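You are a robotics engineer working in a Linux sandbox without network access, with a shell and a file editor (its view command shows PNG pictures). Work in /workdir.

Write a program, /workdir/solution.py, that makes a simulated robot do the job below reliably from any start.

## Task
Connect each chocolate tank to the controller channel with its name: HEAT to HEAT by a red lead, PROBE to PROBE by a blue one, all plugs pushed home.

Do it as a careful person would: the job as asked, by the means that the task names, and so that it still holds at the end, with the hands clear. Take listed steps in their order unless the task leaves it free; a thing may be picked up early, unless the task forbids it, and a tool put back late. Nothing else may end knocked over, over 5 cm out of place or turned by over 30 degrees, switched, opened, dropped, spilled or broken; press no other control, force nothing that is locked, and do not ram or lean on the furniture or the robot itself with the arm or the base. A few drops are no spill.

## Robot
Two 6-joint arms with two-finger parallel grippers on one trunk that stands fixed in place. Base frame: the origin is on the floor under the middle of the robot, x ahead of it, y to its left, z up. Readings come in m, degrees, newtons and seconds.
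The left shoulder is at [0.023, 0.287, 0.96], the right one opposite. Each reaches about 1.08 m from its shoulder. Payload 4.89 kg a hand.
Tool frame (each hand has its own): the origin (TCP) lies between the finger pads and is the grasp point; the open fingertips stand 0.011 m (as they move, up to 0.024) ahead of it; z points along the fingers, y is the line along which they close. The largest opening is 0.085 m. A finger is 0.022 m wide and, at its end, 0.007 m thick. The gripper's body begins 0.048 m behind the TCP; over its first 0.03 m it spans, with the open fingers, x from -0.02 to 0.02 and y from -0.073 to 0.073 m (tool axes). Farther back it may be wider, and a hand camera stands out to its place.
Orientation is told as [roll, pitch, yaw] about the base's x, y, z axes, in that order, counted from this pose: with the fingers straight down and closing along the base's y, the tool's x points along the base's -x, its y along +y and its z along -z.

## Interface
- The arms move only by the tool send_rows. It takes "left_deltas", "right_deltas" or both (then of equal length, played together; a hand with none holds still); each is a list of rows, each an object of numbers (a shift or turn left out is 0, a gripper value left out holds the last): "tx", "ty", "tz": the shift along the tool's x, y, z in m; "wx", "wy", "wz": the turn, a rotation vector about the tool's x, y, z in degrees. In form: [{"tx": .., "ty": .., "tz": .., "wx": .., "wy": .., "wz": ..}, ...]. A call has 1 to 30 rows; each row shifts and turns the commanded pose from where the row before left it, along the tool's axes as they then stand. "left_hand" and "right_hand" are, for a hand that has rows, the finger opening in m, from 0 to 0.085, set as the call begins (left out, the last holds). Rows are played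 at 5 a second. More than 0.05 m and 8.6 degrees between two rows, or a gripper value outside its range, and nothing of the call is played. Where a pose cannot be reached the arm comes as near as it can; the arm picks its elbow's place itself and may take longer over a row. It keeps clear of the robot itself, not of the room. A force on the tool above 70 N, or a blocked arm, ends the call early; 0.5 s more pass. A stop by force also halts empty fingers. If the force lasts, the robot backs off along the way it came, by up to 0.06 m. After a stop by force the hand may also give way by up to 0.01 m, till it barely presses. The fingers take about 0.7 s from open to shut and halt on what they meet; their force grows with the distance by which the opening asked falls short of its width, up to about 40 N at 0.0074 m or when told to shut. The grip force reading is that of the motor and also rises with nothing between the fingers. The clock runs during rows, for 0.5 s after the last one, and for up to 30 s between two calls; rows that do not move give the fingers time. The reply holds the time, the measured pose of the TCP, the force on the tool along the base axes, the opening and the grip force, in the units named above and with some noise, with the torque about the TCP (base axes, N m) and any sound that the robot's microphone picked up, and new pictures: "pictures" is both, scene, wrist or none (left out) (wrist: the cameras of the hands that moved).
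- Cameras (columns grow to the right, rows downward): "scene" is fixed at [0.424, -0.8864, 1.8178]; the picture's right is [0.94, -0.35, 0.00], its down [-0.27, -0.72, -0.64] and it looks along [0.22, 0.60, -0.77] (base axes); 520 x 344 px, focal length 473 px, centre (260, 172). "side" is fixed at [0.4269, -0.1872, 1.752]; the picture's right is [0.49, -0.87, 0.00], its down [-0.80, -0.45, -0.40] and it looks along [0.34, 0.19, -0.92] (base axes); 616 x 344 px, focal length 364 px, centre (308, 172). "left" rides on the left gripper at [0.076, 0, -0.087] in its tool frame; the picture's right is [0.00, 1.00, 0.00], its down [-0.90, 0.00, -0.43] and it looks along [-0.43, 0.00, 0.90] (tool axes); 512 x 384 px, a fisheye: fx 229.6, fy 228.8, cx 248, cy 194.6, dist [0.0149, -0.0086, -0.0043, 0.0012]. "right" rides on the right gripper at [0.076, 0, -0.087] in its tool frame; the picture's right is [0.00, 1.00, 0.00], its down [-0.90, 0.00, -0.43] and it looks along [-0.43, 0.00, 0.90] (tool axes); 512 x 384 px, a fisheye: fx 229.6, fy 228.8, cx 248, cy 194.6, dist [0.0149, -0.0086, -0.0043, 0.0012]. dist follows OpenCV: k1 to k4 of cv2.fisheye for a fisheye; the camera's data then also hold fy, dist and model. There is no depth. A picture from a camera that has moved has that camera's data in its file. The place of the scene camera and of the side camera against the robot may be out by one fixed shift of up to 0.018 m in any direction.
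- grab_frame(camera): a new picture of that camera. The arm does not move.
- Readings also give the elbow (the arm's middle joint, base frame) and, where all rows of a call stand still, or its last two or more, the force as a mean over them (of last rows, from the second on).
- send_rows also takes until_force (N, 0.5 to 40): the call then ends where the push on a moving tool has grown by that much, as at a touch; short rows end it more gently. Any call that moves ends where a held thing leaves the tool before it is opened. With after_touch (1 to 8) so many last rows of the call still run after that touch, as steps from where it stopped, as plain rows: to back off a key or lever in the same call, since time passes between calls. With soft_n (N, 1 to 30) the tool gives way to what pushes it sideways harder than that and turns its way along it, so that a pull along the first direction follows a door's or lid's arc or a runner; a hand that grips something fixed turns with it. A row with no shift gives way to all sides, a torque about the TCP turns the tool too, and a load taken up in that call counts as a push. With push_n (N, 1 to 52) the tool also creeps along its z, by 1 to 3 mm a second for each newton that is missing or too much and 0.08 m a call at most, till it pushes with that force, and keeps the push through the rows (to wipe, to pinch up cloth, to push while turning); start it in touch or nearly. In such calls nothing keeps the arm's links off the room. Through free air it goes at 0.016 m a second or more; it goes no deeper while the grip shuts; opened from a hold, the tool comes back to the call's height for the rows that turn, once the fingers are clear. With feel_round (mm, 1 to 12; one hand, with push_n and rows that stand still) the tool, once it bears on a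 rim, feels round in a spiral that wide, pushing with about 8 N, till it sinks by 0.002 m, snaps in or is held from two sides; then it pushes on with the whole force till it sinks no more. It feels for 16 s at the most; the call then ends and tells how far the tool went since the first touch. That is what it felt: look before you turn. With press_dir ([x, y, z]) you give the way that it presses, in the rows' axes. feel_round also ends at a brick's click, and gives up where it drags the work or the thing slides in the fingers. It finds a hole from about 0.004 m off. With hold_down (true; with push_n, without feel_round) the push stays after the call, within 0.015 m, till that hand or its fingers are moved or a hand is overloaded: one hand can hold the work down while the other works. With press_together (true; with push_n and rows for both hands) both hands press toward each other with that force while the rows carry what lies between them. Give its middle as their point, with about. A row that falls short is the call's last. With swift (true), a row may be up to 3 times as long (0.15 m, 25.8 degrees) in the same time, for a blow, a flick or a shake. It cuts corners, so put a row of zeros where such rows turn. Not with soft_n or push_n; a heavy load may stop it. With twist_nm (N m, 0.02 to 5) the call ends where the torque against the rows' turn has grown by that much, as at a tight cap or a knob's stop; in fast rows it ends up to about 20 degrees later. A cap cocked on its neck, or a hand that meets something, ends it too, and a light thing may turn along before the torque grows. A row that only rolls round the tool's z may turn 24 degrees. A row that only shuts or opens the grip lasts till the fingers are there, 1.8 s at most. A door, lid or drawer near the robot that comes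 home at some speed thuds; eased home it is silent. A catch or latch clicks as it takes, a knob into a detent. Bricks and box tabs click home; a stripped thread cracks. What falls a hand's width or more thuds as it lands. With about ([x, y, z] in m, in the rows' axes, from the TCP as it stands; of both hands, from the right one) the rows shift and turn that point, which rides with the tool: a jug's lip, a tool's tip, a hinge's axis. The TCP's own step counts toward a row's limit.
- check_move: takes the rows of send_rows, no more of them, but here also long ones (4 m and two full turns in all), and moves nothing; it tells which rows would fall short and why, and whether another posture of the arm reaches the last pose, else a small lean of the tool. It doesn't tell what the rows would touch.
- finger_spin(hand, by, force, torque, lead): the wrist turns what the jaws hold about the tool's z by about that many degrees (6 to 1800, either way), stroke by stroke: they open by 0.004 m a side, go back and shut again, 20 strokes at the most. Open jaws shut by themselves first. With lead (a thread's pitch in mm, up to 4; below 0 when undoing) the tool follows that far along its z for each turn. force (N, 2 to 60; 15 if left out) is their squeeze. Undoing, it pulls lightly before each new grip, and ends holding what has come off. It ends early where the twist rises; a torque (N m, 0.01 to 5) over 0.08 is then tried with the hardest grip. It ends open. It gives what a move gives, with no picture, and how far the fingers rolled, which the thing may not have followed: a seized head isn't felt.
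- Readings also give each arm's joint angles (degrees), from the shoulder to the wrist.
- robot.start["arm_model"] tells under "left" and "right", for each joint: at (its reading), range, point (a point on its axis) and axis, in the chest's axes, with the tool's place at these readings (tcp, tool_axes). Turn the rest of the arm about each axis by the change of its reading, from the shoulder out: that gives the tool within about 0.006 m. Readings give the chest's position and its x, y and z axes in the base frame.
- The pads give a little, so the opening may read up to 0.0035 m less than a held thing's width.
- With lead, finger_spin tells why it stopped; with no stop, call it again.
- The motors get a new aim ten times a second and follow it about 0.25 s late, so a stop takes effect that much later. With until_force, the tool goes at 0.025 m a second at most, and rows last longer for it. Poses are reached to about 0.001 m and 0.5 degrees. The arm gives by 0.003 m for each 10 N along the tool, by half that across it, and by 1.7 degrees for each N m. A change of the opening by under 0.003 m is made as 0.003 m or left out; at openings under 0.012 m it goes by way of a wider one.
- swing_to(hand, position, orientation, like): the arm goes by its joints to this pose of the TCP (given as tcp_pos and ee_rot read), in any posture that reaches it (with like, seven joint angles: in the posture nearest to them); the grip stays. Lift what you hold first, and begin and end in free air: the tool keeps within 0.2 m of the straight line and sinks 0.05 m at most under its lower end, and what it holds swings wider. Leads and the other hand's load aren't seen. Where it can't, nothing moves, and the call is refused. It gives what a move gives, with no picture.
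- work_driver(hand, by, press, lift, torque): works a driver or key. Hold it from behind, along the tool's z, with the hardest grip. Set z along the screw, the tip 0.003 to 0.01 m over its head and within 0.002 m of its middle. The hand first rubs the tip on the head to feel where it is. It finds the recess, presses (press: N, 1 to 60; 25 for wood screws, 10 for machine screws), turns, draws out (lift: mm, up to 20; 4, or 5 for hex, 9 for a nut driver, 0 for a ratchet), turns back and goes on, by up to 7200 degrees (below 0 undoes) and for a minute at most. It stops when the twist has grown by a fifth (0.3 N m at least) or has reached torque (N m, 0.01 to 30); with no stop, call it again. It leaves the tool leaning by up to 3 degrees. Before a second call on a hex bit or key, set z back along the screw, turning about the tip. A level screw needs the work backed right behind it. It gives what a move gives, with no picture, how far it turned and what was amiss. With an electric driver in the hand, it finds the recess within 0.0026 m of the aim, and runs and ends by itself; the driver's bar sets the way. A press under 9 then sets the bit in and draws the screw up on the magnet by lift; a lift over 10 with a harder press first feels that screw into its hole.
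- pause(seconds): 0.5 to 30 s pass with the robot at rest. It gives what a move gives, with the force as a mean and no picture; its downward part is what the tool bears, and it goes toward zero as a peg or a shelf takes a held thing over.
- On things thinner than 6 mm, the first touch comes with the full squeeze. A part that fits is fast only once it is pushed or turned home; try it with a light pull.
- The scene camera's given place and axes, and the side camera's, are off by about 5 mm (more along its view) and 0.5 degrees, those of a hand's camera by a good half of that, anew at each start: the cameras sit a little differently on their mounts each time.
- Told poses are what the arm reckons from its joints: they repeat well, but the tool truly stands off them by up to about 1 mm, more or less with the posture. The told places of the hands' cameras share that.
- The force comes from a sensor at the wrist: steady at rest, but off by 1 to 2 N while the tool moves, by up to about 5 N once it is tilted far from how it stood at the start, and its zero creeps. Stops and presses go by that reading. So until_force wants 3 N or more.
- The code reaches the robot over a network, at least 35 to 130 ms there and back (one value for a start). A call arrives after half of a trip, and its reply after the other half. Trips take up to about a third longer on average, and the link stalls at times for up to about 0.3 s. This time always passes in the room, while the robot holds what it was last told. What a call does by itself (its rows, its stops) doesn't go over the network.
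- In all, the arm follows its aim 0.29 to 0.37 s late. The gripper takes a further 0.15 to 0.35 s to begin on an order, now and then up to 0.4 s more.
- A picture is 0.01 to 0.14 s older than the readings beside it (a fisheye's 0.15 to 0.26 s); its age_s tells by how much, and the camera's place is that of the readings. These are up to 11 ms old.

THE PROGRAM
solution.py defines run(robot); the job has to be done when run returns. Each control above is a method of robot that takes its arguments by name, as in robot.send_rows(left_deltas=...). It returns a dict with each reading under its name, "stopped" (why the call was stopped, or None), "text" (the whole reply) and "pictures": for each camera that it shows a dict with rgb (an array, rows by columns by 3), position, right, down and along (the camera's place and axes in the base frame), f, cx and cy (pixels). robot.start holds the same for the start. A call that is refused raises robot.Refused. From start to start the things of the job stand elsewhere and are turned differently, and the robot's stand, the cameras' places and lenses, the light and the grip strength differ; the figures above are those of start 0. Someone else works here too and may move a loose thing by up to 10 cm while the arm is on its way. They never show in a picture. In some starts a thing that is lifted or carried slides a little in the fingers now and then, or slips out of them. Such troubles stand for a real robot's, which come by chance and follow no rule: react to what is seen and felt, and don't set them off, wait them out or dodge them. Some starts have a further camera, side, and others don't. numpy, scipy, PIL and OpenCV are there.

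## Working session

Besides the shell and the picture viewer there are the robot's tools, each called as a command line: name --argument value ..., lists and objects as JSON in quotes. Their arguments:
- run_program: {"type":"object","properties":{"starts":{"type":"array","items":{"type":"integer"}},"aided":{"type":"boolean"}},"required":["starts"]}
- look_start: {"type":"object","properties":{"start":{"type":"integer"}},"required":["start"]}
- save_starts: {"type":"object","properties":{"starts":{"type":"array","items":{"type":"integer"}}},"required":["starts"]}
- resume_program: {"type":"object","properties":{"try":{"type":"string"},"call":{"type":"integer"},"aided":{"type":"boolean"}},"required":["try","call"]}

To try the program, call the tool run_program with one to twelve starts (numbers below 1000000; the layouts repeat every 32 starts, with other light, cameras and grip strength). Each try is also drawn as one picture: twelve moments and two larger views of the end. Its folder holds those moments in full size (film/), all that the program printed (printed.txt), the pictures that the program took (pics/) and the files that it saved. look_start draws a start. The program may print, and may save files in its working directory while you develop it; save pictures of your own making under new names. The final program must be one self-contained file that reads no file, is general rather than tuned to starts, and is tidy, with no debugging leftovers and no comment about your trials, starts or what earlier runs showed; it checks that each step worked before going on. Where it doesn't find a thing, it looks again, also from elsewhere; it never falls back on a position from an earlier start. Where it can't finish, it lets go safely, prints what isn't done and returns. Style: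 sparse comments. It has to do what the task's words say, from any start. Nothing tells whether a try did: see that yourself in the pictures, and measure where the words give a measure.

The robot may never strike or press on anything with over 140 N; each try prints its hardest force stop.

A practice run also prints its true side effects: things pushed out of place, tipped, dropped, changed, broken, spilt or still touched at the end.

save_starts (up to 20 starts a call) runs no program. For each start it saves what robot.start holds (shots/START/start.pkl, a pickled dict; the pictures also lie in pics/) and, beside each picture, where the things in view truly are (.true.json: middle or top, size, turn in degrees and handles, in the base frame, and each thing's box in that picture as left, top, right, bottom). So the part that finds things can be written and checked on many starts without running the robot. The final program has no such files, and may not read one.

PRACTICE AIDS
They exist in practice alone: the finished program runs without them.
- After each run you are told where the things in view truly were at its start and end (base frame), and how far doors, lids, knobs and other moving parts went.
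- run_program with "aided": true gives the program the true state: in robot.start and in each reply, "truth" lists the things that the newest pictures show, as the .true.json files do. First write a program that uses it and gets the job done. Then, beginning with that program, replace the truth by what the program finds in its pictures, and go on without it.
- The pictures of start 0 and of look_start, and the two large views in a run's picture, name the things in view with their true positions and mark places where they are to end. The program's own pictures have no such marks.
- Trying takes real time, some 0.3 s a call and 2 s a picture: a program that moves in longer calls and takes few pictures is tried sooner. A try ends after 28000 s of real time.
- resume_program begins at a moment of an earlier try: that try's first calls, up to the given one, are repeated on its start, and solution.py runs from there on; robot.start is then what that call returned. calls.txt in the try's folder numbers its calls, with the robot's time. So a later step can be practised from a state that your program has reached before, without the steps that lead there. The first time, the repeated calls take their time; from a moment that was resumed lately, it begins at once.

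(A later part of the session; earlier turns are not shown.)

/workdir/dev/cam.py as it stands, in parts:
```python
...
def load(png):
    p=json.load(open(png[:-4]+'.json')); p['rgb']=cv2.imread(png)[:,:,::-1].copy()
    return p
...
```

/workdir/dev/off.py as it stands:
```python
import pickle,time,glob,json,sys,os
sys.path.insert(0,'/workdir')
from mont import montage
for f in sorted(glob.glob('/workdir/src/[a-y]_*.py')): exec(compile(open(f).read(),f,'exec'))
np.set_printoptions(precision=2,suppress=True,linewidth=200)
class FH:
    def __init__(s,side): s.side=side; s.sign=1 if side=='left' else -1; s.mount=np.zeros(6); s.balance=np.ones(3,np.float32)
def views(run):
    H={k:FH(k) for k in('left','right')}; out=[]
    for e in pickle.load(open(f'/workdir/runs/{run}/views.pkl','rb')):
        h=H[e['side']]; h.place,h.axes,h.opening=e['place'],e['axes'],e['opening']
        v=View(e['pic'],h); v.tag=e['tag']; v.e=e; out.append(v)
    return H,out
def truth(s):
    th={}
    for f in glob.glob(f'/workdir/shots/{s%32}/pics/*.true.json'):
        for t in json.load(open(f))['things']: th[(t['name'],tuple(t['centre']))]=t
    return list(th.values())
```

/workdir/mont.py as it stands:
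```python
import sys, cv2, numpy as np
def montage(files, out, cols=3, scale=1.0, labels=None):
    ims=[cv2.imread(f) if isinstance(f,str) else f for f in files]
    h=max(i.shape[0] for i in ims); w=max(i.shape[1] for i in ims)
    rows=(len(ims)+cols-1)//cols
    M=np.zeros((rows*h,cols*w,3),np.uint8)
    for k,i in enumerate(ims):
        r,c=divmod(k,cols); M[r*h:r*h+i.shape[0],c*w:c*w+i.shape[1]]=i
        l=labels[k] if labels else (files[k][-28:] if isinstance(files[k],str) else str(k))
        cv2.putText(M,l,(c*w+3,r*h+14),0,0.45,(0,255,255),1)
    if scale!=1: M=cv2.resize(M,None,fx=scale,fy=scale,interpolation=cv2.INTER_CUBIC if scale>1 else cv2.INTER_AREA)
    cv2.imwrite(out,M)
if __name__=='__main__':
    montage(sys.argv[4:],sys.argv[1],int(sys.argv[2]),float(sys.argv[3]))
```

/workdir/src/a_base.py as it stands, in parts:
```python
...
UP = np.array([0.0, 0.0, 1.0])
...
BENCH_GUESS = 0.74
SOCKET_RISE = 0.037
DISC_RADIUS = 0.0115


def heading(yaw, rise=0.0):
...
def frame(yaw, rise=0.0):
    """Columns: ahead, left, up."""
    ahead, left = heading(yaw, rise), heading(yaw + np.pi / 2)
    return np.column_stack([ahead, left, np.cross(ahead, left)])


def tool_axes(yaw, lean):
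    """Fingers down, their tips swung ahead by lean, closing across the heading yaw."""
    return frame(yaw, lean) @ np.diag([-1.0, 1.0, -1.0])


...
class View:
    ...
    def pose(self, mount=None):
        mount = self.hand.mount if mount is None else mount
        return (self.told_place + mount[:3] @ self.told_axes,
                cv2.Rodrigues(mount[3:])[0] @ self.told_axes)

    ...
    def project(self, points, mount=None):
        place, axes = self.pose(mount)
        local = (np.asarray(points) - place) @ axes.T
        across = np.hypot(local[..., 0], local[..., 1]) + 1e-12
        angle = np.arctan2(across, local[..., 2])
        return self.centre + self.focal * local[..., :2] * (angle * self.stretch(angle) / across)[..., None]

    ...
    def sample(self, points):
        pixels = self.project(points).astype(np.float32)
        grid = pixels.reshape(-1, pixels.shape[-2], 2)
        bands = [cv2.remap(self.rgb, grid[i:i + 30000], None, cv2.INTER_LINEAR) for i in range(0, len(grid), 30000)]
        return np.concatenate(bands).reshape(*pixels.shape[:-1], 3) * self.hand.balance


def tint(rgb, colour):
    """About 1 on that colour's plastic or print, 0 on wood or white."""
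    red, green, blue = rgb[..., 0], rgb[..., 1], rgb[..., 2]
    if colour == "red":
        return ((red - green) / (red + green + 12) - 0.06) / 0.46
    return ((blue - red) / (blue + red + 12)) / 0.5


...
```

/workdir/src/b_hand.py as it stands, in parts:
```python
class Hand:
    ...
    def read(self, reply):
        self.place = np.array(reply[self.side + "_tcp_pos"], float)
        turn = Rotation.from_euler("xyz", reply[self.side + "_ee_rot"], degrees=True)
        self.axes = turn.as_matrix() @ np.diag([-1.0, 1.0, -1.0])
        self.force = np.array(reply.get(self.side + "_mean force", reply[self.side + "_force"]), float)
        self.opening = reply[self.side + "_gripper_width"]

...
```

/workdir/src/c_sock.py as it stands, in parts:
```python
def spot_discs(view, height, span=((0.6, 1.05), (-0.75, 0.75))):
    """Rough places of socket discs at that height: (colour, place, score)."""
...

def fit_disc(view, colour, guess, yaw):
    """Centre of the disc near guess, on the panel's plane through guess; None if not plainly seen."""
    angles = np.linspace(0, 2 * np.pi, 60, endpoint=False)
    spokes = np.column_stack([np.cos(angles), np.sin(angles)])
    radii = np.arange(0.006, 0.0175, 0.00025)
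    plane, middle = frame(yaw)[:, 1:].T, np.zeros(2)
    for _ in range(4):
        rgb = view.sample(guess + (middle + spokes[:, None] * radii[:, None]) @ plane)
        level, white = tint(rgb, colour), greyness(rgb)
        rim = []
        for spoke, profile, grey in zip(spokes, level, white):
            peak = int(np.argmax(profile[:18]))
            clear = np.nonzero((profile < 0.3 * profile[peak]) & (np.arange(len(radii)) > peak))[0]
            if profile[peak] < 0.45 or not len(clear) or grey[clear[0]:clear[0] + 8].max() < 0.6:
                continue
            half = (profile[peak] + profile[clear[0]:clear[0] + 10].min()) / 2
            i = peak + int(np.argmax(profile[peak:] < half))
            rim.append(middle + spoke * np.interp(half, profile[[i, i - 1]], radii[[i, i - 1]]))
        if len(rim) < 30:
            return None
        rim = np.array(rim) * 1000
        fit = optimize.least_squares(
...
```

```bash
cd /workdir; sed -i 's/SOCKET_RISE = 0.037/SOCKET_RISE = 0.036/' src/a_base.py; python3 - <<'E'
s=open('src/c_sock.py').read()
s=s.replace('''def fit_disc(view, colour, guess, yaw):
    """Centre of the disc near guess, on the panel's plane through guess; None if not plainly seen."""
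''','''def patch(view, origin, across, down, width, height, step):
    """Samples a plane: rows run along down and columns along across, both as (from, to) in metres."""
    columns, rows = np.arange(*width, step), np.arange(*height, step)
    points = origin + rows[:, None, None] * down + columns[None, :, None] * across
    return view.sample(points), points


def set_white(view, discs):
    ring = np.array([0.019 * np.array([0, np.cos(a), np.sin(a)]) for a in np.radians(range(-180, 1, 20))])
    view.hand.balance = np.ones(3, np.float32)
    white = np.median(view.sample(np.array([place + ring for _, place, _ in discs])).reshape(-1, 3), 0)
    view.hand.balance = (white.mean() / white).astype(np.float32)


def fit_disc(view, colour, guess, yaw, search=0.012):
    """Centre of the disc near guess, on the panel's plane through guess; None if not plainly seen."""
    reach = search + 0.018
    rgb, points = patch(view, guess, frame(yaw)[:, 1], UP, (-reach, reach), (-reach, reach), 0.001)
    distance = np.hypot(*np.mgrid[-17:18, -17:18])
    inner, outer = (distance > 4) & (distance < 10), (distance > 13) & (distance < 17)
    kernel = (inner / inner.sum() - outer / outer.sum()).astype(np.float32)
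    response = cv2.filter2D(np.clip(tint(rgb, colour), 0, 1), -1, kernel)[17:-17, 17:-17]
    guess = points[17:-17, 17:-17][np.unravel_index(np.argmax(response), response.shape)]

''')
s=s.replace("profile[peak] < 0.45","profile[peak] < 0.4")
s+='''

def fingertip_edges(sign):
    """Points along the outline of an open fingertip, in tool axes, and the middle of its near edge."""
    near, far, inner, outer, end = TIP_NEAR, TIP_NEAR - 0.021, sign * 0.0425, sign * 0.0495, TIP_END
    corners = np.array([[far, inner, end], [near, inner, end], [near, outer, end], [near, outer, end - 0.009]])
    share = np.linspace(0.2, 0.8, 9)[:, None]
    return [a + share * (b - a) for a, b in zip(corners, corners[1:])], corners[1:3].mean(0)


def spot_fingertips(view):
    """Where the open fingertips show against the bench: (point in the base frame, pixel)."""
    bright = cv2.GaussianBlur(view.rgb[..., 0] + view.rgb[..., 1] - view.rgb[..., 2] / 2, (0, 0), 0.6)
    seen = []
    for sign in (1, -1):
        edges, middle = fingertip_edges(sign)
        lines = [view.project(view.tool_place + edge @ view.tool_axes.T) for edge in edges]
        shift = np.zeros(2)
        for reach, step in ((20, 0.5), (0.6, 0.05)):
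            steps = np.arange(-reach, reach, step)
            shifts = shift + np.stack(np.meshgrid(steps, steps), -1).reshape(-1, 1, 2)
            score = 0
            for line in lines:
                along = (line[-1] - line[0]) / np.linalg.norm(line[-1] - line[0])
                outward = sign * np.array([along[1], -along[0]])
                sides = [ndimage.map_coordinates(bright, (line + shifts + side * outward).T[::-1], order=1)
                         for side in (1, -1)]
                score = score + np.sqrt(np.maximum(np.median(sides[0] - sides[1], 0), 0))
            shift = shifts[np.argmax(score), 0]
        point = view.tool_place + view.tool_axes @ middle
        seen.append((point, view.project(point) + shift))
    return seen
'''
open('src/c_sock.py','w').write(s)
s=open('src/a_base.py').read()
s=s.replace("DISC_RADIUS = 0.0115\n","DISC_RADIUS = 0.0115\nTIP_NEAR, TIP_END = 0.0095, 0.0105\n")
open('src/a_base.py','w').write(s)
E
cat > dev/t1.py <<'E'
exec(open('/workdir/dev/off.py').read())
def ba(h,obs,P,tips=None,zfix=None):
    def res(x):
        m=x[:6]/1000; X=x[6:].reshape(-1,3)/1000
        r=[(v.project(X[i],m)-uv)/0.2 for v,i,uv in obs]
        if tips: r+=[(v.project(p,m)-uv)/0.15 for v,p,uv in tips]
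        if zfix: r+=[(X[:,2]-zfix)/0.001]
        return np.concatenate(r+[x[:3]/3,x[3:6]/5])
    return optimize.least_squares(res,np.concatenate([h.mount*1000,np.ravel(P)*1000]),loss='soft_l1')
RES={};TP=[]
S=[1,2,3,4,9,12,17,18,27,30]
for s in S:
    H,V=views(f'007_start{s}')
    for side,h in H.items():
        vs=[v for v in V if v.hand is h and v.tag in('far','cal')]
        set_white(vs[0],spot_discs(vs[0],0.776))
        D=sorted(spot_discs(vs[0],0.776),key=lambda d:-h.sign*d[1][1])[:6]
        P=np.array([d[1] for d in D])
        fv=[v for v in V if v.hand is h and v.tag=='fingers'][0]
        for it in range(2):
            obs=[]
            for v in vs:
                for i,d in enumerate(D):
                    to=P[i]-v.pose()[0]
                    if to[0]/np.linalg.norm(to)<0.45: continue
                    a,b=P[i//2*2],P[i//2*2+1]; yaw=np.arctan(-(a[0]-b[0])/(a[1]-b[1]))
                    c=fit_disc(v,d[0],P[i],yaw)
                    if c is not None: obs.append((v,i,v.project(c)))
            f=ba(h,obs,P); h.mount=f.x[:6]/1000; P=f.x[6:].reshape(-1,3)/1000
        sd=np.sqrt(np.diag(np.linalg.pinv(f.jac.T@f.jac)))[:6]
        tips=spot_fingertips(fv)
        d=np.ravel([uv-fv.project(p) for p,uv in tips]); TP.append(d)
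        print(s,side,len(obs),'rms %.2f'%(np.sqrt(np.mean(f.fun[:-6]**2))*.2),f.x[:6],'sd',sd[:3],'z',(P[[0,5],2]-0.776)*1000,'sp',np.linalg.norm(np.diff(P,axis=0),axis=1)[[0,2,3]]*1000,'tips',d)
        RES[s,side]=(h.mount,P[::h.sign],obs,[(fv,p,uv) for p,uv in tips])
    print('     L-R',((RES[s,'left'][1][2:]-RES[s,'right'][1][:4])*1000).mean(0))
print(np.mean(TP,0),np.std(TP,0))
pickle.dump(RES,open('/workdir/tmp/ba.pkl','wb'))
E
python3 dev/t1.py
```

```text
1 left 38 rms 0.06 [-0.4  -2.41 -3.62  3.01 -0.24 -2.74] sd [0.24 0.35 0.26] z [0.79 0.57] sp [69.9  56.   64.17] tips [-0.5   2.65 -2.    1.95]
1 right 37 rms 0.09 [ 0.1  -0.57  0.79 -2.99 -7.8   2.9 ] sd [0.27 0.35 0.27] z [-0.29  0.03] sp [69.9  56.01 64.2 ] tips [ 0.65 -0.3  -0.35 -0.9 ]
     L-R [ 0.51 -1.68  0.46]
2 left 38 rms 0.09 [-0.4  -1.71  1.98  4.8   0.12 -6.5 ] sd [0.25 0.36 0.26] z [0.31 0.46] sp [69.93 56.03 64.05] tips [ 0.75  1.85 -0.45  2.6 ]
2 right 36 rms 0.10 [2.01 0.27 0.14 5.94 1.5  0.17] sd [0.27 0.38 0.29] z [-0.18  0.35] sp [69.89 55.91 64.06] tips [ 0.9 -0.3  0.6  0.2]
     L-R [ 0.47 -0.8   0.04]
3 left 39 rms 0.09 [ 2.81  0.84  2.15  6.73  0.91 -6.79] sd [0.25 0.35 0.28] z [0.96 0.79] sp [69.89 55.91 64.13] tips [1.   2.65 1.45 2.2 ]
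3 right 39 rms 0.07 [-0.49 -0.57 -3.22  6.99  0.86  3.35] sd [0.26 0.35 0.29] z [-0.55 -0.08] sp [69.82 55.97 64.05] tips [-0.95 -0.35 -0.2  -0.7 ]
     L-R [2.53 0.78 0.95]
4 left 35 rms 0.10 [ 3.19 -2.7  -7.59  4.12 -1.52  5.98] sd [0.27 0.4  0.28] z [1.51 1.65] sp [69.88 56.13 63.93] tips [ 0.65  0.5  -1.95  0.45]
4 right 36 rms 0.11 [-0.97  2.11  0.83  0.83  2.52  0.28] sd [0.26 0.39 0.28] z [-0.48  0.25] sp [70.01 56.14 64.12] tips [  1.55  -0.2  -13.1    9.25]
     L-R [-1.03 -1.83  1.35]
9 left 38 rms 0.07 [ 0.27 -0.61 -0.7   2.61  4.36 -0.34] sd [0.25 0.34 0.27] z [1.05 0.96] sp [69.97 56.08 64.24] tips [  1.05   1.1  -15.95  11.  ]
9 right 38 rms 0.10 [-2.66 -1.82 -0.9  -0.2  -8.5  -0.91] sd [0.28 0.35 0.3 ] z [-1.84 -1.33] sp [69.64 55.89 63.81] tips [ 0.2  -0.3   0.55 -0.95]
     L-R [ 0.89 -0.24  2.53]
12 left 35 rms 0.12 [-3.57  0.75  8.02 10.04 -8.2  -2.2 ] sd [0.25 0.38 0.28] z [1.38 1.36] sp [69.98 55.93 63.88] tips [-0.55  2.1  -3.35  1.95]
12 right 37 rms 0.09 [ 2.61 -1.98  3.06  8.18 -3.72  2.24] sd [0.25 0.38 0.28] z [-0.5   0.04] sp [69.74 56.02 63.91] tips [ 0.3   0.05 -0.2   0.1 ]
     L-R [-0.09 -1.42  1.55]
17 left 38 rms 0.08 [ 1.31  0.7   1.2   4.98  1.04 -1.23] sd [0.25 0.37 0.26] z [0.92 0.45] sp [69.77 55.94 63.99] tips [ 0.45  1.1  -0.8   1.1 ]
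17 right 37 rms 0.09 [ 2.07 -1.66 -0.03  3.69  1.94  0.03] sd [0.24 0.36 0.28] z [0.23 0.48] sp [69.89 56.04 64.05] tips [ 1.55 -0.8   0.05 -0.6 ]
     L-R [ 0.7  -0.73  0.17]
18 left 38 rms 0.14 [ 0.32  1.43 -4.1   0.43  0.86 -0.84] sd [0.28 0.38 0.3 ] z [0.77 0.48] sp [69.8  56.01 64.04] tips [3.   0.95 1.95 1.1 ]
18 right 38 rms 0.18 [ 1.1  -1.75  3.87  0.71 -2.88  6.42] sd [0.26 0.38 0.29] z [0.62 1.49] sp [70.16 55.99 64.11] tips [2.45 2.25 0.95 2.2 ]
     L-R [ 0.82  0.93 -0.98]
27 left 35 rms 0.09 [-0.76  0.45 -3.35 -1.21 -0.38  2.93] sd [0.26 0.39 0.29] z [0.65 0.19] sp [70.03 56.1  64.34] tips [  0.2    1.5  -14.45  11.05]
27 right 38 rms 0.09 [ 0.3  -2.72 -1.26  2.54 -3.4  -5.  ] sd [0.27 0.37 0.3 ] z [-0.97 -0.44] sp [69.95 56.05 64.31] tips [  0.8  -1.4 -13.1   8.8]
     L-R [ 1.22 -1.74  0.85]
30 left 37 rms 0.13 [-0.44 -2.18  4.97 -0.4  -1.62  0.69] sd [0.25 0.37 0.29] z [1.27 0.79] sp [70.22 56.05 64.17] tips [ 2.    3.05 -0.1   2.4 ]
30 right 37 rms 0.07 [-0.79 -0.31  0.78  0.2  -0.99 -5.24] sd [0.56 0.7  0.45] z [1.03 0.74] sp [69.6  55.92 63.99] tips [0.25 1.5  0.1  1.3 ]
     L-R [0.87 1.31 0.21]
[ 0.79  0.88 -3.02  2.72] [0.96 1.26 5.71 3.84]
```

```bash
cd /workdir && ls && ls src dev runs && cat src/a_base.py src/b_hand.py
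```

```text
dev
mont.py
pics
runs
shots
solution.py
src
start0
tmp
dev:
base.py
cam.py
e1.py
e2.py
e3.py
e4.py
off.py
t1.py
t2.py
t3.py

runs:
003_start0
004_start0
005_start0
006_start1
006_start12
006_start17
006_start18
006_start2
006_start26
006_start3
006_start30
006_start4
006_start6
006_start8
006_start9
007_start1
007_start12
007_start17
007_start18
007_start2
007_start27
007_start3
007_start30
007_start4
007_start9

src:
a_base.py
b_hand.py
c_sock.py
"""Connect each chocolate tank to its controller channel: HEAT by a red lead, PROBE by a blue one."""
import itertools
from dataclasses import dataclass

import cv2
import numpy as np
from scipy import ndimage, optimize
from scipy.spatial.transform import Rotation

UP = np.array([0.0, 0.0, 1.0])
COLOURS = ("red", "blue")

BENCH_GUESS = 0.74
SOCKET_RISE = 0.036
DISC_RADIUS = 0.0115
TIP_NEAR, TIP_END = 0.0095, 0.0105


def heading(yaw, rise=0.0):
    return np.array([np.cos(yaw) * np.cos(rise), np.sin(yaw) * np.cos(rise), np.sin(rise)])


def frame(yaw, rise=0.0):
    """Columns: ahead, left, up."""
    ahead, left = heading(yaw, rise), heading(yaw + np.pi / 2)
    return np.column_stack([ahead, left, np.cross(ahead, left)])


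def tool_axes(yaw, lean):
    """Fingers down, their tips swung ahead by lean, closing across the heading yaw."""
    return frame(yaw, lean) @ np.diag([-1.0, 1.0, -1.0])


def wrap(angle):
    return (angle + np.pi) % (2 * np.pi) - np.pi


class View:
    """A picture of a hand's fisheye camera, placed with that hand's mount correction."""

    def __init__(self, picture, hand):
        self.hand = hand
        self.rgb = np.asarray(picture["rgb"], np.float32)
        self.told_place = np.array(picture["position"], float)
        self.told_axes = np.array([picture["right"], picture["down"], picture["along"]], float)
        self.focal = np.array([picture["f"], picture.get("fy", picture["f"])], float)
        self.centre = np.array([picture["cx"], picture["cy"]], float)
        self.dist = np.array(picture.get("dist", np.zeros(4)), float)
        self.tool_place, self.tool_axes, self.opening = hand.place, hand.axes, hand.opening

    def pose(self, mount=None):
        mount = self.hand.mount if mount is None else mount
        return (self.told_place + mount[:3] @ self.told_axes,
                cv2.Rodrigues(mount[3:])[0] @ self.told_axes)

    def stretch(self, angle):
        square = angle * angle
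        k1, k2, k3, k4 = self.dist
        return 1 + square * (k1 + square * (k2 + square * (k3 + square * k4)))

    def project(self, points, mount=None):
        place, axes = self.pose(mount)
        local = (np.asarray(points) - place) @ axes.T
        across = np.hypot(local[..., 0], local[..., 1]) + 1e-12
        angle = np.arctan2(across, local[..., 2])
        return self.centre + self.focal * local[..., :2] * (angle * self.stretch(angle) / across)[..., None]

    def ray(self, pixels):
        flat = (np.asarray(pixels, float) - self.centre) / self.focal
        bent = np.hypot(flat[..., 0], flat[..., 1]) + 1e-12
        angle = bent
        for _ in range(6):
            angle = bent / self.stretch(angle)
        local = np.concatenate([flat * (np.sin(angle) / bent)[..., None], np.cos(angle)[..., None]], -1)
        return local @ self.pose()[1]

    def on_plane(self, pixels, point, normal):
        place, rays = self.pose()[0], self.ray(pixels)
        return place + rays * ((point - place) @ normal / (rays @ normal))[..., None]

    def sample(self, points):
        pixels = self.project(points).astype(np.float32)
        grid = pixels.reshape(-1, pixels.shape[-2], 2)
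        bands = [cv2.remap(self.rgb, grid[i:i + 30000], None, cv2.INTER_LINEAR) for i in range(0, len(grid), 30000)]
        return np.concatenate(bands).reshape(*pixels.shape[:-1], 3) * self.hand.balance


def tint(rgb, colour):
    """About 1 on that colour's plastic or print, 0 on wood or white."""
    red, green, blue = rgb[..., 0], rgb[..., 1], rgb[..., 2]
    if colour == "red":
        return ((red - green) / (red + green + 12) - 0.06) / 0.46
    return ((blue - red) / (blue + red + 12)) / 0.5


def greyness(rgb):
    """About 1 on the white labels, 0 on coloured or black things."""
    high, low = rgb.max(-1), rgb.min(-1)
    return np.clip((0.30 - (high - low) / (high + 1)) / 0.12, 0, 1) * np.clip((low - 45) / 20, 0, 1)


class Hand:
    def __init__(self, robot, side):
        self.robot, self.side = robot, side
        self.sign = 1 if side == "left" else -1
        self.mount = np.zeros(6)
        self.balance = np.ones(3, np.float32)
        self.read(robot.start)
        self.resync()

    def read(self, reply):
        self.place = np.array(reply[self.side + "_tcp_pos"], float)
        turn = Rotation.from_euler("xyz", reply[self.side + "_ee_rot"], degrees=True)
        self.axes = turn.as_matrix() @ np.diag([-1.0, 1.0, -1.0])
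        self.force = np.array(reply.get(self.side + "_mean force", reply[self.side + "_force"]), float)
        self.opening = reply[self.side + "_gripper_width"]

    def resync(self):
        self.aim, self.aim_axes = self.place.copy(), self.axes.copy()

    def rows(self, waypoints, step):
        rows, place, axes = [], self.aim, self.aim_axes
        for next_place, next_axes in waypoints:
            shift, turn = next_place - place, Rotation.from_matrix(axes.T @ next_axes).as_rotvec()
            count = int(max(1, np.ceil(np.linalg.norm(shift) / step), np.ceil(np.linalg.norm(turn) / 0.13)))
            for i in range(count):
                now = axes @ Rotation.from_rotvec(turn * i / count).as_matrix()
                values = np.concatenate([shift @ now, np.degrees(turn)]) / count
                rows.append(dict(zip(("tx", "ty", "tz", "wx", "wy", "wz"), values.tolist())))
            place, axes = next_place, next_axes
        return rows

    def send(self, rows, opening=None, **options):
        options[self.side + "_deltas"] = rows
        if opening is not None:
            options[self.side + "_hand"] = float(opening)
        reply = self.robot.send_rows(**options)
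        self.read(reply)
        return reply

    def follow(self, waypoints, step=0.035, rest=0, **options):
        """Goes through the poses; the reply of the last call tells if it was stopped."""
        rows = self.rows(waypoints, step) + [{}] * rest
        for first in range(0, len(rows), 30):
            reply = self.send(rows[first:first + 30], **options)
            if reply["stopped"]:
                self.resync()
                return reply
        self.aim, self.aim_axes = waypoints[-1]
        return reply

    def move(self, place, axes=None, **options):
        return self.follow([(np.array(place, float), self.aim_axes if axes is None else axes)], **options)

    def look(self):
        reply = self.robot.grab_frame(camera=self.side)
        return View(reply["pictures"][self.side], self)
```

```bash
cd /workdir && cat src/c_sock.py dev/off.py dev/e4.py dev/t1.py mont.py
```

```text
def spot_discs(view, height, span=((0.6, 1.05), (-0.75, 0.75))):
    """Rough places of socket discs at that height: (colour, place, score)."""
    xs, ys = (np.arange(low, high, 0.003) for low, high in span)
    grid = np.stack([*np.meshgrid(xs, ys, indexing="ij"), np.full((len(xs), len(ys)), height)], -1)

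    def ring(radius, angles):
        return np.array([view.sample(grid + radius * np.array([0, np.cos(a), np.sin(a)]))
                         for a in np.radians(angles)])

    inner, outer = ring(0.0072, range(0, 360, 45)), ring(0.0175, range(-190, 11, 25))
    white = np.sort(greyness(outer), 0)[:5].mean(0)
    found = []
    for colour in COLOURS:
        inside = np.sort(tint(inner, colour), 0)[:5].mean(0) - tint(outer, colour).mean(0)
        score = cv2.GaussianBlur(inside * white, (0, 0), 0.8)
        peaks = (score == ndimage.maximum_filter(score, 13)) & (score > 0.25)
        found += [(colour, grid[i, j], score[i, j]) for i, j in zip(*np.nonzero(peaks))]
    return found


def patch(view, origin, across, down, width, height, step):
    """Samples a plane: rows run along down and columns along across, both as (from, to) in metres."""
    columns, rows = np.arange(*width, step), np.arange(*height, step)
    points = origin + rows[:, None, None] * down + columns[None, :, None] * across
    return view.sample(points), points


def set_white(view, discs):
    ring = np.array([0.019 * np.array([0, np.cos(a), np.sin(a)]) for a in np.radians(range(-180, 1, 20))])
    view.hand.balance = np.ones(3, np.float32)
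    white = np.median(view.sample(np.array([place + ring for _, place, _ in discs])).reshape(-1, 3), 0)
    view.hand.balance = (white.mean() / white).astype(np.float32)


def fit_disc(view, colour, guess, yaw, search=0.012):
    """Centre of the disc near guess, on the panel's plane through guess; None if not plainly seen."""
    reach = search + 0.018
    rgb, points = patch(view, guess, frame(yaw)[:, 1], UP, (-reach, reach), (-reach, reach), 0.001)
    distance = np.hypot(*np.mgrid[-17:18, -17:18])
    inner, outer = (distance > 4) & (distance < 10), (distance > 13) & (distance < 17)
    kernel = (inner / inner.sum() - outer / outer.sum()).astype(np.float32)
    response = cv2.filter2D(np.clip(tint(rgb, colour), 0, 1), -1, kernel)[17:-17, 17:-17]
    guess = points[17:-17, 17:-17][np.unravel_index(np.argmax(response), response.shape)]

    angles = np.linspace(0, 2 * np.pi, 60, endpoint=False)
    spokes = np.column_stack([np.cos(angles), np.sin(angles)])
    radii = np.arange(0.006, 0.0175, 0.00025)
    plane, middle = frame(yaw)[:, 1:].T, np.zeros(2)
    for _ in range(4):
        rgb = view.sample(guess + (middle + spokes[:, None] * radii[:, None]) @ plane)
        level, white = tint(rgb, colour), greyness(rgb)
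        rim = []
        for spoke, profile, grey in zip(spokes, level, white):
            peak = int(np.argmax(profile[:18]))
            clear = np.nonzero((profile < 0.3 * profile[peak]) & (np.arange(len(radii)) > peak))[0]
            if profile[peak] < 0.4 or not len(clear) or grey[clear[0]:clear[0] + 8].max() < 0.6:
                continue
            half = (profile[peak] + profile[clear[0]:clear[0] + 10].min()) / 2
            i = peak + int(np.argmax(profile[peak:] < half))
            rim.append(middle + spoke * np.interp(half, profile[[i, i - 1]], radii[[i, i - 1]]))
        if len(rim) < 30:
            return None
        rim = np.array(rim) * 1000
        fit = optimize.least_squares(
            lambda c: np.append(np.hypot(*(rim - c[:2]).T) - c[2], 0.3 * (c[2] - DISC_RADIUS * 1000)),
            [*(middle * 1000), DISC_RADIUS * 1000], loss="cauchy", f_scale=0.25)
        shift, middle = np.linalg.norm(fit.x[:2] / 1000 - middle), fit.x[:2] / 1000
        if shift < 0.0002:
            break
    if np.sum(np.abs(fit.fun) < 0.6) < 36 or abs(fit.x[2] / 1000 / DISC_RADIUS - 1) > 0.2:
        return None
    return guess + middle @ plane


def fingertip_edges(sign):
    """Points along the outline of an open fingertip, in tool axes, and the middle of its near edge."""
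    near, far, inner, outer, end = TIP_NEAR, TIP_NEAR - 0.021, sign * 0.0425, sign * 0.0495, TIP_END
    corners = np.array([[far, inner, end], [near, inner, end], [near, outer, end], [near, outer, end - 0.009]])
    share = np.linspace(0.2, 0.8, 9)[:, None]
    return [a + share * (b - a) for a, b in zip(corners, corners[1:])], corners[1:3].mean(0)


def spot_fingertips(view):
    """Where the open fingertips show against the bench: (point in the base frame, pixel)."""
    bright = cv2.GaussianBlur(view.rgb[..., 0] + view.rgb[..., 1] - view.rgb[..., 2] / 2, (0, 0), 0.6)
    seen = []
    for sign in (1, -1):
        edges, middle = fingertip_edges(sign)
        lines = [view.project(view.tool_place + edge @ view.tool_axes.T) for edge in edges]
        shift = np.zeros(2)
        for reach, step in ((20, 0.5), (0.6, 0.05)):
            steps = np.arange(-reach, reach, step)
            shifts = shift + np.stack(np.meshgrid(steps, steps), -1).reshape(-1, 1, 2)
            score = 0
            for line in lines:
                along = (line[-1] - line[0]) / np.linalg.norm(line[-1] - line[0])
                outward = sign * np.array([along[1], -along[0]])
                sides = [ndimage.map_coordinates(bright, (line + shifts + side * outward).T[::-1], order=1)
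                         for side in (1, -1)]
                score = score + np.sqrt(np.maximum(np.median(sides[0] - sides[1], 0), 0))
            shift = shifts[np.argmax(score), 0]
        point = view.tool_place + view.tool_axes @ middle
        seen.append((point, view.project(point) + shift))
    return seen
import pickle,time,glob,json,sys,os
sys.path.insert(0,'/workdir')
from mont import montage
for f in sorted(glob.glob('/workdir/src/[a-y]_*.py')): exec(compile(open(f).read(),f,'exec'))
np.set_printoptions(precision=2,suppress=True,linewidth=200)
class FH:
    def __init__(s,side): s.side=side; s.sign=1 if side=='left' else -1; s.mount=np.zeros(6); s.balance=np.ones(3,np.float32)
def views(run):
    H={k:FH(k) for k in('left','right')}; out=[]
    for e in pickle.load(open(f'/workdir/runs/{run}/views.pkl','rb')):
        h=H[e['side']]; h.place,h.axes,h.opening=e['place'],e['axes'],e['opening']
        v=View(e['pic'],h); v.tag=e['tag']; v.e=e; out.append(v)
    return H,out
def truth(s):
    th={}
    for f in glob.glob(f'/workdir/shots/{s%32}/pics/*.true.json'):
        for t in json.load(open(f))['things']: th[(t['name'],tuple(t['centre']))]=t
    return list(th.values())

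import pickle
LOG=[]
def keep(h,tag):
    r=h.robot.grab_frame(camera=h.side); v=View(r['pictures'][h.side],h)
    LOG.append(dict(tag=tag,side=h.side,pic=r['pictures'][h.side],place=h.place,axes=h.axes,opening=h.opening))
    pickle.dump(LOG,open('views.pkl','wb')); return v
def run(robot):
    H=[Hand(robot,'left'),Hand(robot,'right')]
    for h in H: h.move([0.6,h.sign*0.40-0.05,1.03])
    for h in H:
        h.move([0.68,h.sign*0.14-0.05,0.96],tool_axes(0,np.radians(30)),rest=3)
        v=keep(h,'far')
        D=sorted(spot_discs(v,0.777),key=lambda d:-h.sign*d[1][1])
        T=np.mean([d[1] for d in D[:4]],0)
        for yaw,lean,dist in [(0,42,.22),(-35,28,.23),(0,15,.25),(35,28,.23)]:
            R=tool_axes(np.radians(yaw),np.radians(lean))
            along=R@np.array([-0.43,0,0.9]); cam=T-dist*along
            p=cam-R@np.array([0.076,0,-0.087]); p[2]=max(p[2],0.82)
            r=h.move(p,R,rest=3)
            keep(h,'cal')
        R=tool_axes(0,np.radians(15))
        for k in (0,2):
            M=np.mean([d[1] for d in D[k:k+2]],0)
            h.move(M+[-0.05,0,0.075],R,rest=3); keep(h,'cal')
        h.move([0.72,T[1],0.96],tool_axes(0,0),rest=3); keep(h,'over')
        h.move([0.66,T[1],0.86],tool_axes(0,0),rest=3); keep(h,'fingers')
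        h.move([0.6,h.sign*0.40-0.05,1.03],tool_axes(0,0))
exec(open('/workdir/dev/off.py').read())
def ba(h,obs,P,tips=None,zfix=None):
    def res(x):
        m=x[:6]/1000; X=x[6:].reshape(-1,3)/1000
        r=[(v.project(X[i],m)-uv)/0.2 for v,i,uv in obs]
        if tips: r+=[(v.project(p,m)-uv)/0.15 for v,p,uv in tips]
        if zfix: r+=[(X[:,2]-zfix)/0.001]
        return np.concatenate(r+[x[:3]/3,x[3:6]/5])
    return optimize.least_squares(res,np.concatenate([h.mount*1000,np.ravel(P)*1000]),loss='soft_l1')
RES={};TP=[]
S=[1,2,3,4,9,12,17,18,27,30]
for s in S:
    H,V=views(f'007_start{s}')
    for side,h in H.items():
        vs=[v for v in V if v.hand is h and v.tag in('far','cal')]
        set_white(vs[0],spot_discs(vs[0],0.776))
        D=sorted(spot_discs(vs[0],0.776),key=lambda d:-h.sign*d[1][1])[:6]
        P=np.array([d[1] for d in D])
        fv=[v for v in V if v.hand is h and v.tag=='fingers'][0]
        for it in range(2):
            obs=[]
            for v in vs:
                for i,d in enumerate(D):
                    to=P[i]-v.pose()[0]
                    if to[0]/np.linalg.norm(to)<0.45: continue
                    a,b=P[i//2*2],P[i//2*2+1]; yaw=np.arctan(-(a[0]-b[0])/(a[1]-b[1]))
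                    c=fit_disc(v,d[0],P[i],yaw)
                    if c is not None: obs.append((v,i,v.project(c)))
            f=ba(h,obs,P); h.mount=f.x[:6]/1000; P=f.x[6:].reshape(-1,3)/1000
        sd=np.sqrt(np.diag(np.linalg.pinv(f.jac.T@f.jac)))[:6]
        tips=spot_fingertips(fv)
        d=np.ravel([uv-fv.project(p) for p,uv in tips]); TP.append(d)
        print(s,side,len(obs),'rms %.2f'%(np.sqrt(np.mean(f.fun[:-6]**2))*.2),f.x[:6],'sd',sd[:3],'z',(P[[0,5],2]-0.776)*1000,'sp',np.linalg.norm(np.diff(P,axis=0),axis=1)[[0,2,3]]*1000,'tips',d)
        RES[s,side]=(h.mount,P[::h.sign],obs,[(fv,p,uv) for p,uv in tips])
    print('     L-R',((RES[s,'left'][1][2:]-RES[s,'right'][1][:4])*1000).mean(0))
print(np.mean(TP,0),np.std(TP,0))
pickle.dump(RES,open('/workdir/tmp/ba.pkl','wb'))
import sys, cv2, numpy as np
def montage(files, out, cols=3, scale=1.0, labels=None):
    ims=[cv2.imread(f) if isinstance(f,str) else f for f in files]
    h=max(i.shape[0] for i in ims); w=max(i.shape[1] for i in ims)
    rows=(len(ims)+cols-1)//cols
    M=np.zeros((rows*h,cols*w,3),np.uint8)
    for k,i in enumerate(ims):
        r,c=divmod(k,cols); M[r*h:r*h+i.shape[0],c*w:c*w+i.shape[1]]=i
        l=labels[k] if labels else (files[k][-28:] if isinstance(files[k],str) else str(k))
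        cv2.putText(M,l,(c*w+3,r*h+14),0,0.45,(0,255,255),1)
    if scale!=1: M=cv2.resize(M,None,fx=scale,fy=scale,interpolation=cv2.INTER_CUBIC if scale>1 else cv2.INTER_AREA)
    cv2.imwrite(out,M)
if __name__=='__main__':
    montage(sys.argv[4:],sys.argv[1],int(sys.argv[2]),float(sys.argv[3]))
```

View /workdir/start0/pics/000_scene.png

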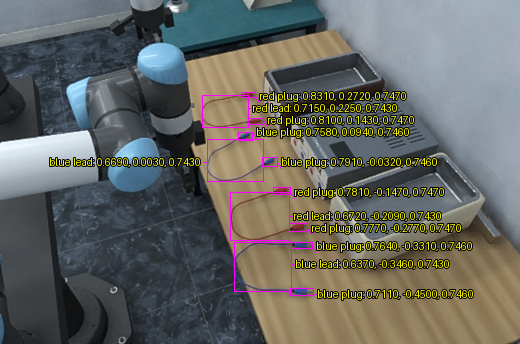

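```bash
cd /workdir && cat > dev/o1.py <<'EOF'
exec(open('/workdir/dev/off.py').read())
RES=pickle.load(open('tmp/ba.pkl','rb')) if False else None
ims=[];lab=[]
for s in [1,2,3,4]:
    H,V=views(f'007_start{s}')
    for v in V:
        if v.tag=='over':
            ims.append(np.ascontiguousarray(v.rgb[...,::-1].astype(np.uint8))); lab.append(f'{s} {v.hand.side}')
montage(ims,'tmp/a.png',4,1,lab)
EOF
python3 dev/o1.py; ls runs/007_start1 runs/007_start1/pics | head -60; cat shots/1/pics/000_scene.true.json | head -c 2500
```

```text
runs/007_start1:
calls.txt
film
film.png
pics
printed.txt
solution.py
views.pkl

runs/007_start1/pics:
000_left.json
000_left.png
000_right.json
000_right.png
000_scene.json
000_scene.png
000_side.json
000_side.png
005_left.json
005_left.png
007_left.json
007_left.png
010_left.json
010_left.png
012_left.json
012_left.png
014_left.json
014_left.png
017_left.json
017_left.png
019_left.json
019_left.png
022_left.json
022_left.png
024_left.json
024_left.png
028_right.json
028_right.png
030_right.json
030_right.png
033_right.json
033_right.png
035_right.json
035_right.png
037_right.json
037_right.png
040_right.json
040_right.png
043_right.json
043_right.png
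045_right.json
045_right.png
047_right.json
047_right.png
{"time_s": 0.0, "things": [{"name": "red lead", "centre": [0.641, 0.257, 0.743], "corners": [[0.681, 0.159, 0.747], [0.746, 0.271, 0.747], [0.629, 0.32, 0.742], [0.58, 0.241, 0.742]], "top_z": 0.748, "box": [140, 162, 203, 194]}, {"name": "red plug", "centre": [0.766, 0.26, 0.747], "size": [0.015, 0.015, 0.05], "yaw": -120.0, "tilt": 90, "foot_top_z": [0.74, 0.755], "box": [198, 159, 218, 166]}, {"name": "red plug", "centre": [0.701, 0.147, 0.747], "size": [0.015, 0.015, 0.05], "yaw": -120.0, "tilt": 90, "foot_top_z": [0.74, 0.755], "box": [203, 182, 224, 190]}, {"name": "blue lead", "centre": [0.686, 0.064, 0.743], "corners": [[0.644, 0.018, 0.742], [0.777, 0.01, 0.746], [0.761, 0.139, 0.746], [0.65, 0.115, 0.742]], "top_z": 0.747, "box": [202, 179, 279, 221]}, {"name": "blue plug", "centre": [0.786, 0.142, 0.746], "size": [0.013, 0.013, 0.055], "yaw": -83.0, "tilt": 90, "foot_top_z": [0.74, 0.753], "box": [236, 172, 252, 181]}, {"name": "blue plug", "centre": [0.802, 0.013, 0.746], "size": [0.013, 0.013, 0.055], "yaw": -83.0, "tilt": 90, "foot_top_z": [0.74, 0.753], "box": [277, 189, 294, 200]}, {"name": "red lead", "centre": [0.679, -0.066, 0.743], "corners": [[0.725, -0.161, 0.747], [0.783, -0.045, 0.747], [0.663, -0.004, 0.742], [0.619, -0.086, 0.742]], "top_z": 0.748, "box": [238, 206, 319, 252]}, {"name": "red plug", "centre": [0.804, -0.056, 0.747], "size": [0.015, 0.015, 0.05], "yaw": -117.0, "tilt": 90, "foot_top_z": [0.74, 0.755], "box": [297, 201, 320, 210]}, {"name": "red plug", "centre": [0.745, -0.172, 0.747], "size": [0.015, 0.015, 0.05], "yaw": -117.0, "tilt": 90, "foot_top_z": [0.74, 0.755], "box": [319, 235, 344, 245]}, {"name": "blue lead", "centre": [0.67, -0.289, 0.743], "corners": [[0.718, -0.383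, 0.746], [0.773, -0.266, 0.746], [0.667, -0.227, 0.742], [0.608, -0.301, 0.742]], "top_z": 0.747, "box": [316, 256, 422, 320]}, {"name": "blue plug", "centre": [0.796, -0.276, 0.746], "size": [0.013, 0.013, 0.055], "yaw": -115.0, "tilt": 90, "foot_top_z": [0.74, 0.753], "box": [380, 250, 407, 260]}, {"name": "blue plug", "centre": [0.741, -0.394, 0.746], "size": [0.013, 0.013, 0.055], "yaw": -115.0, "tilt": 90, "foot_top_z": [0.74, 0.753], "box": [422, 297, 452, 309]}]}
```

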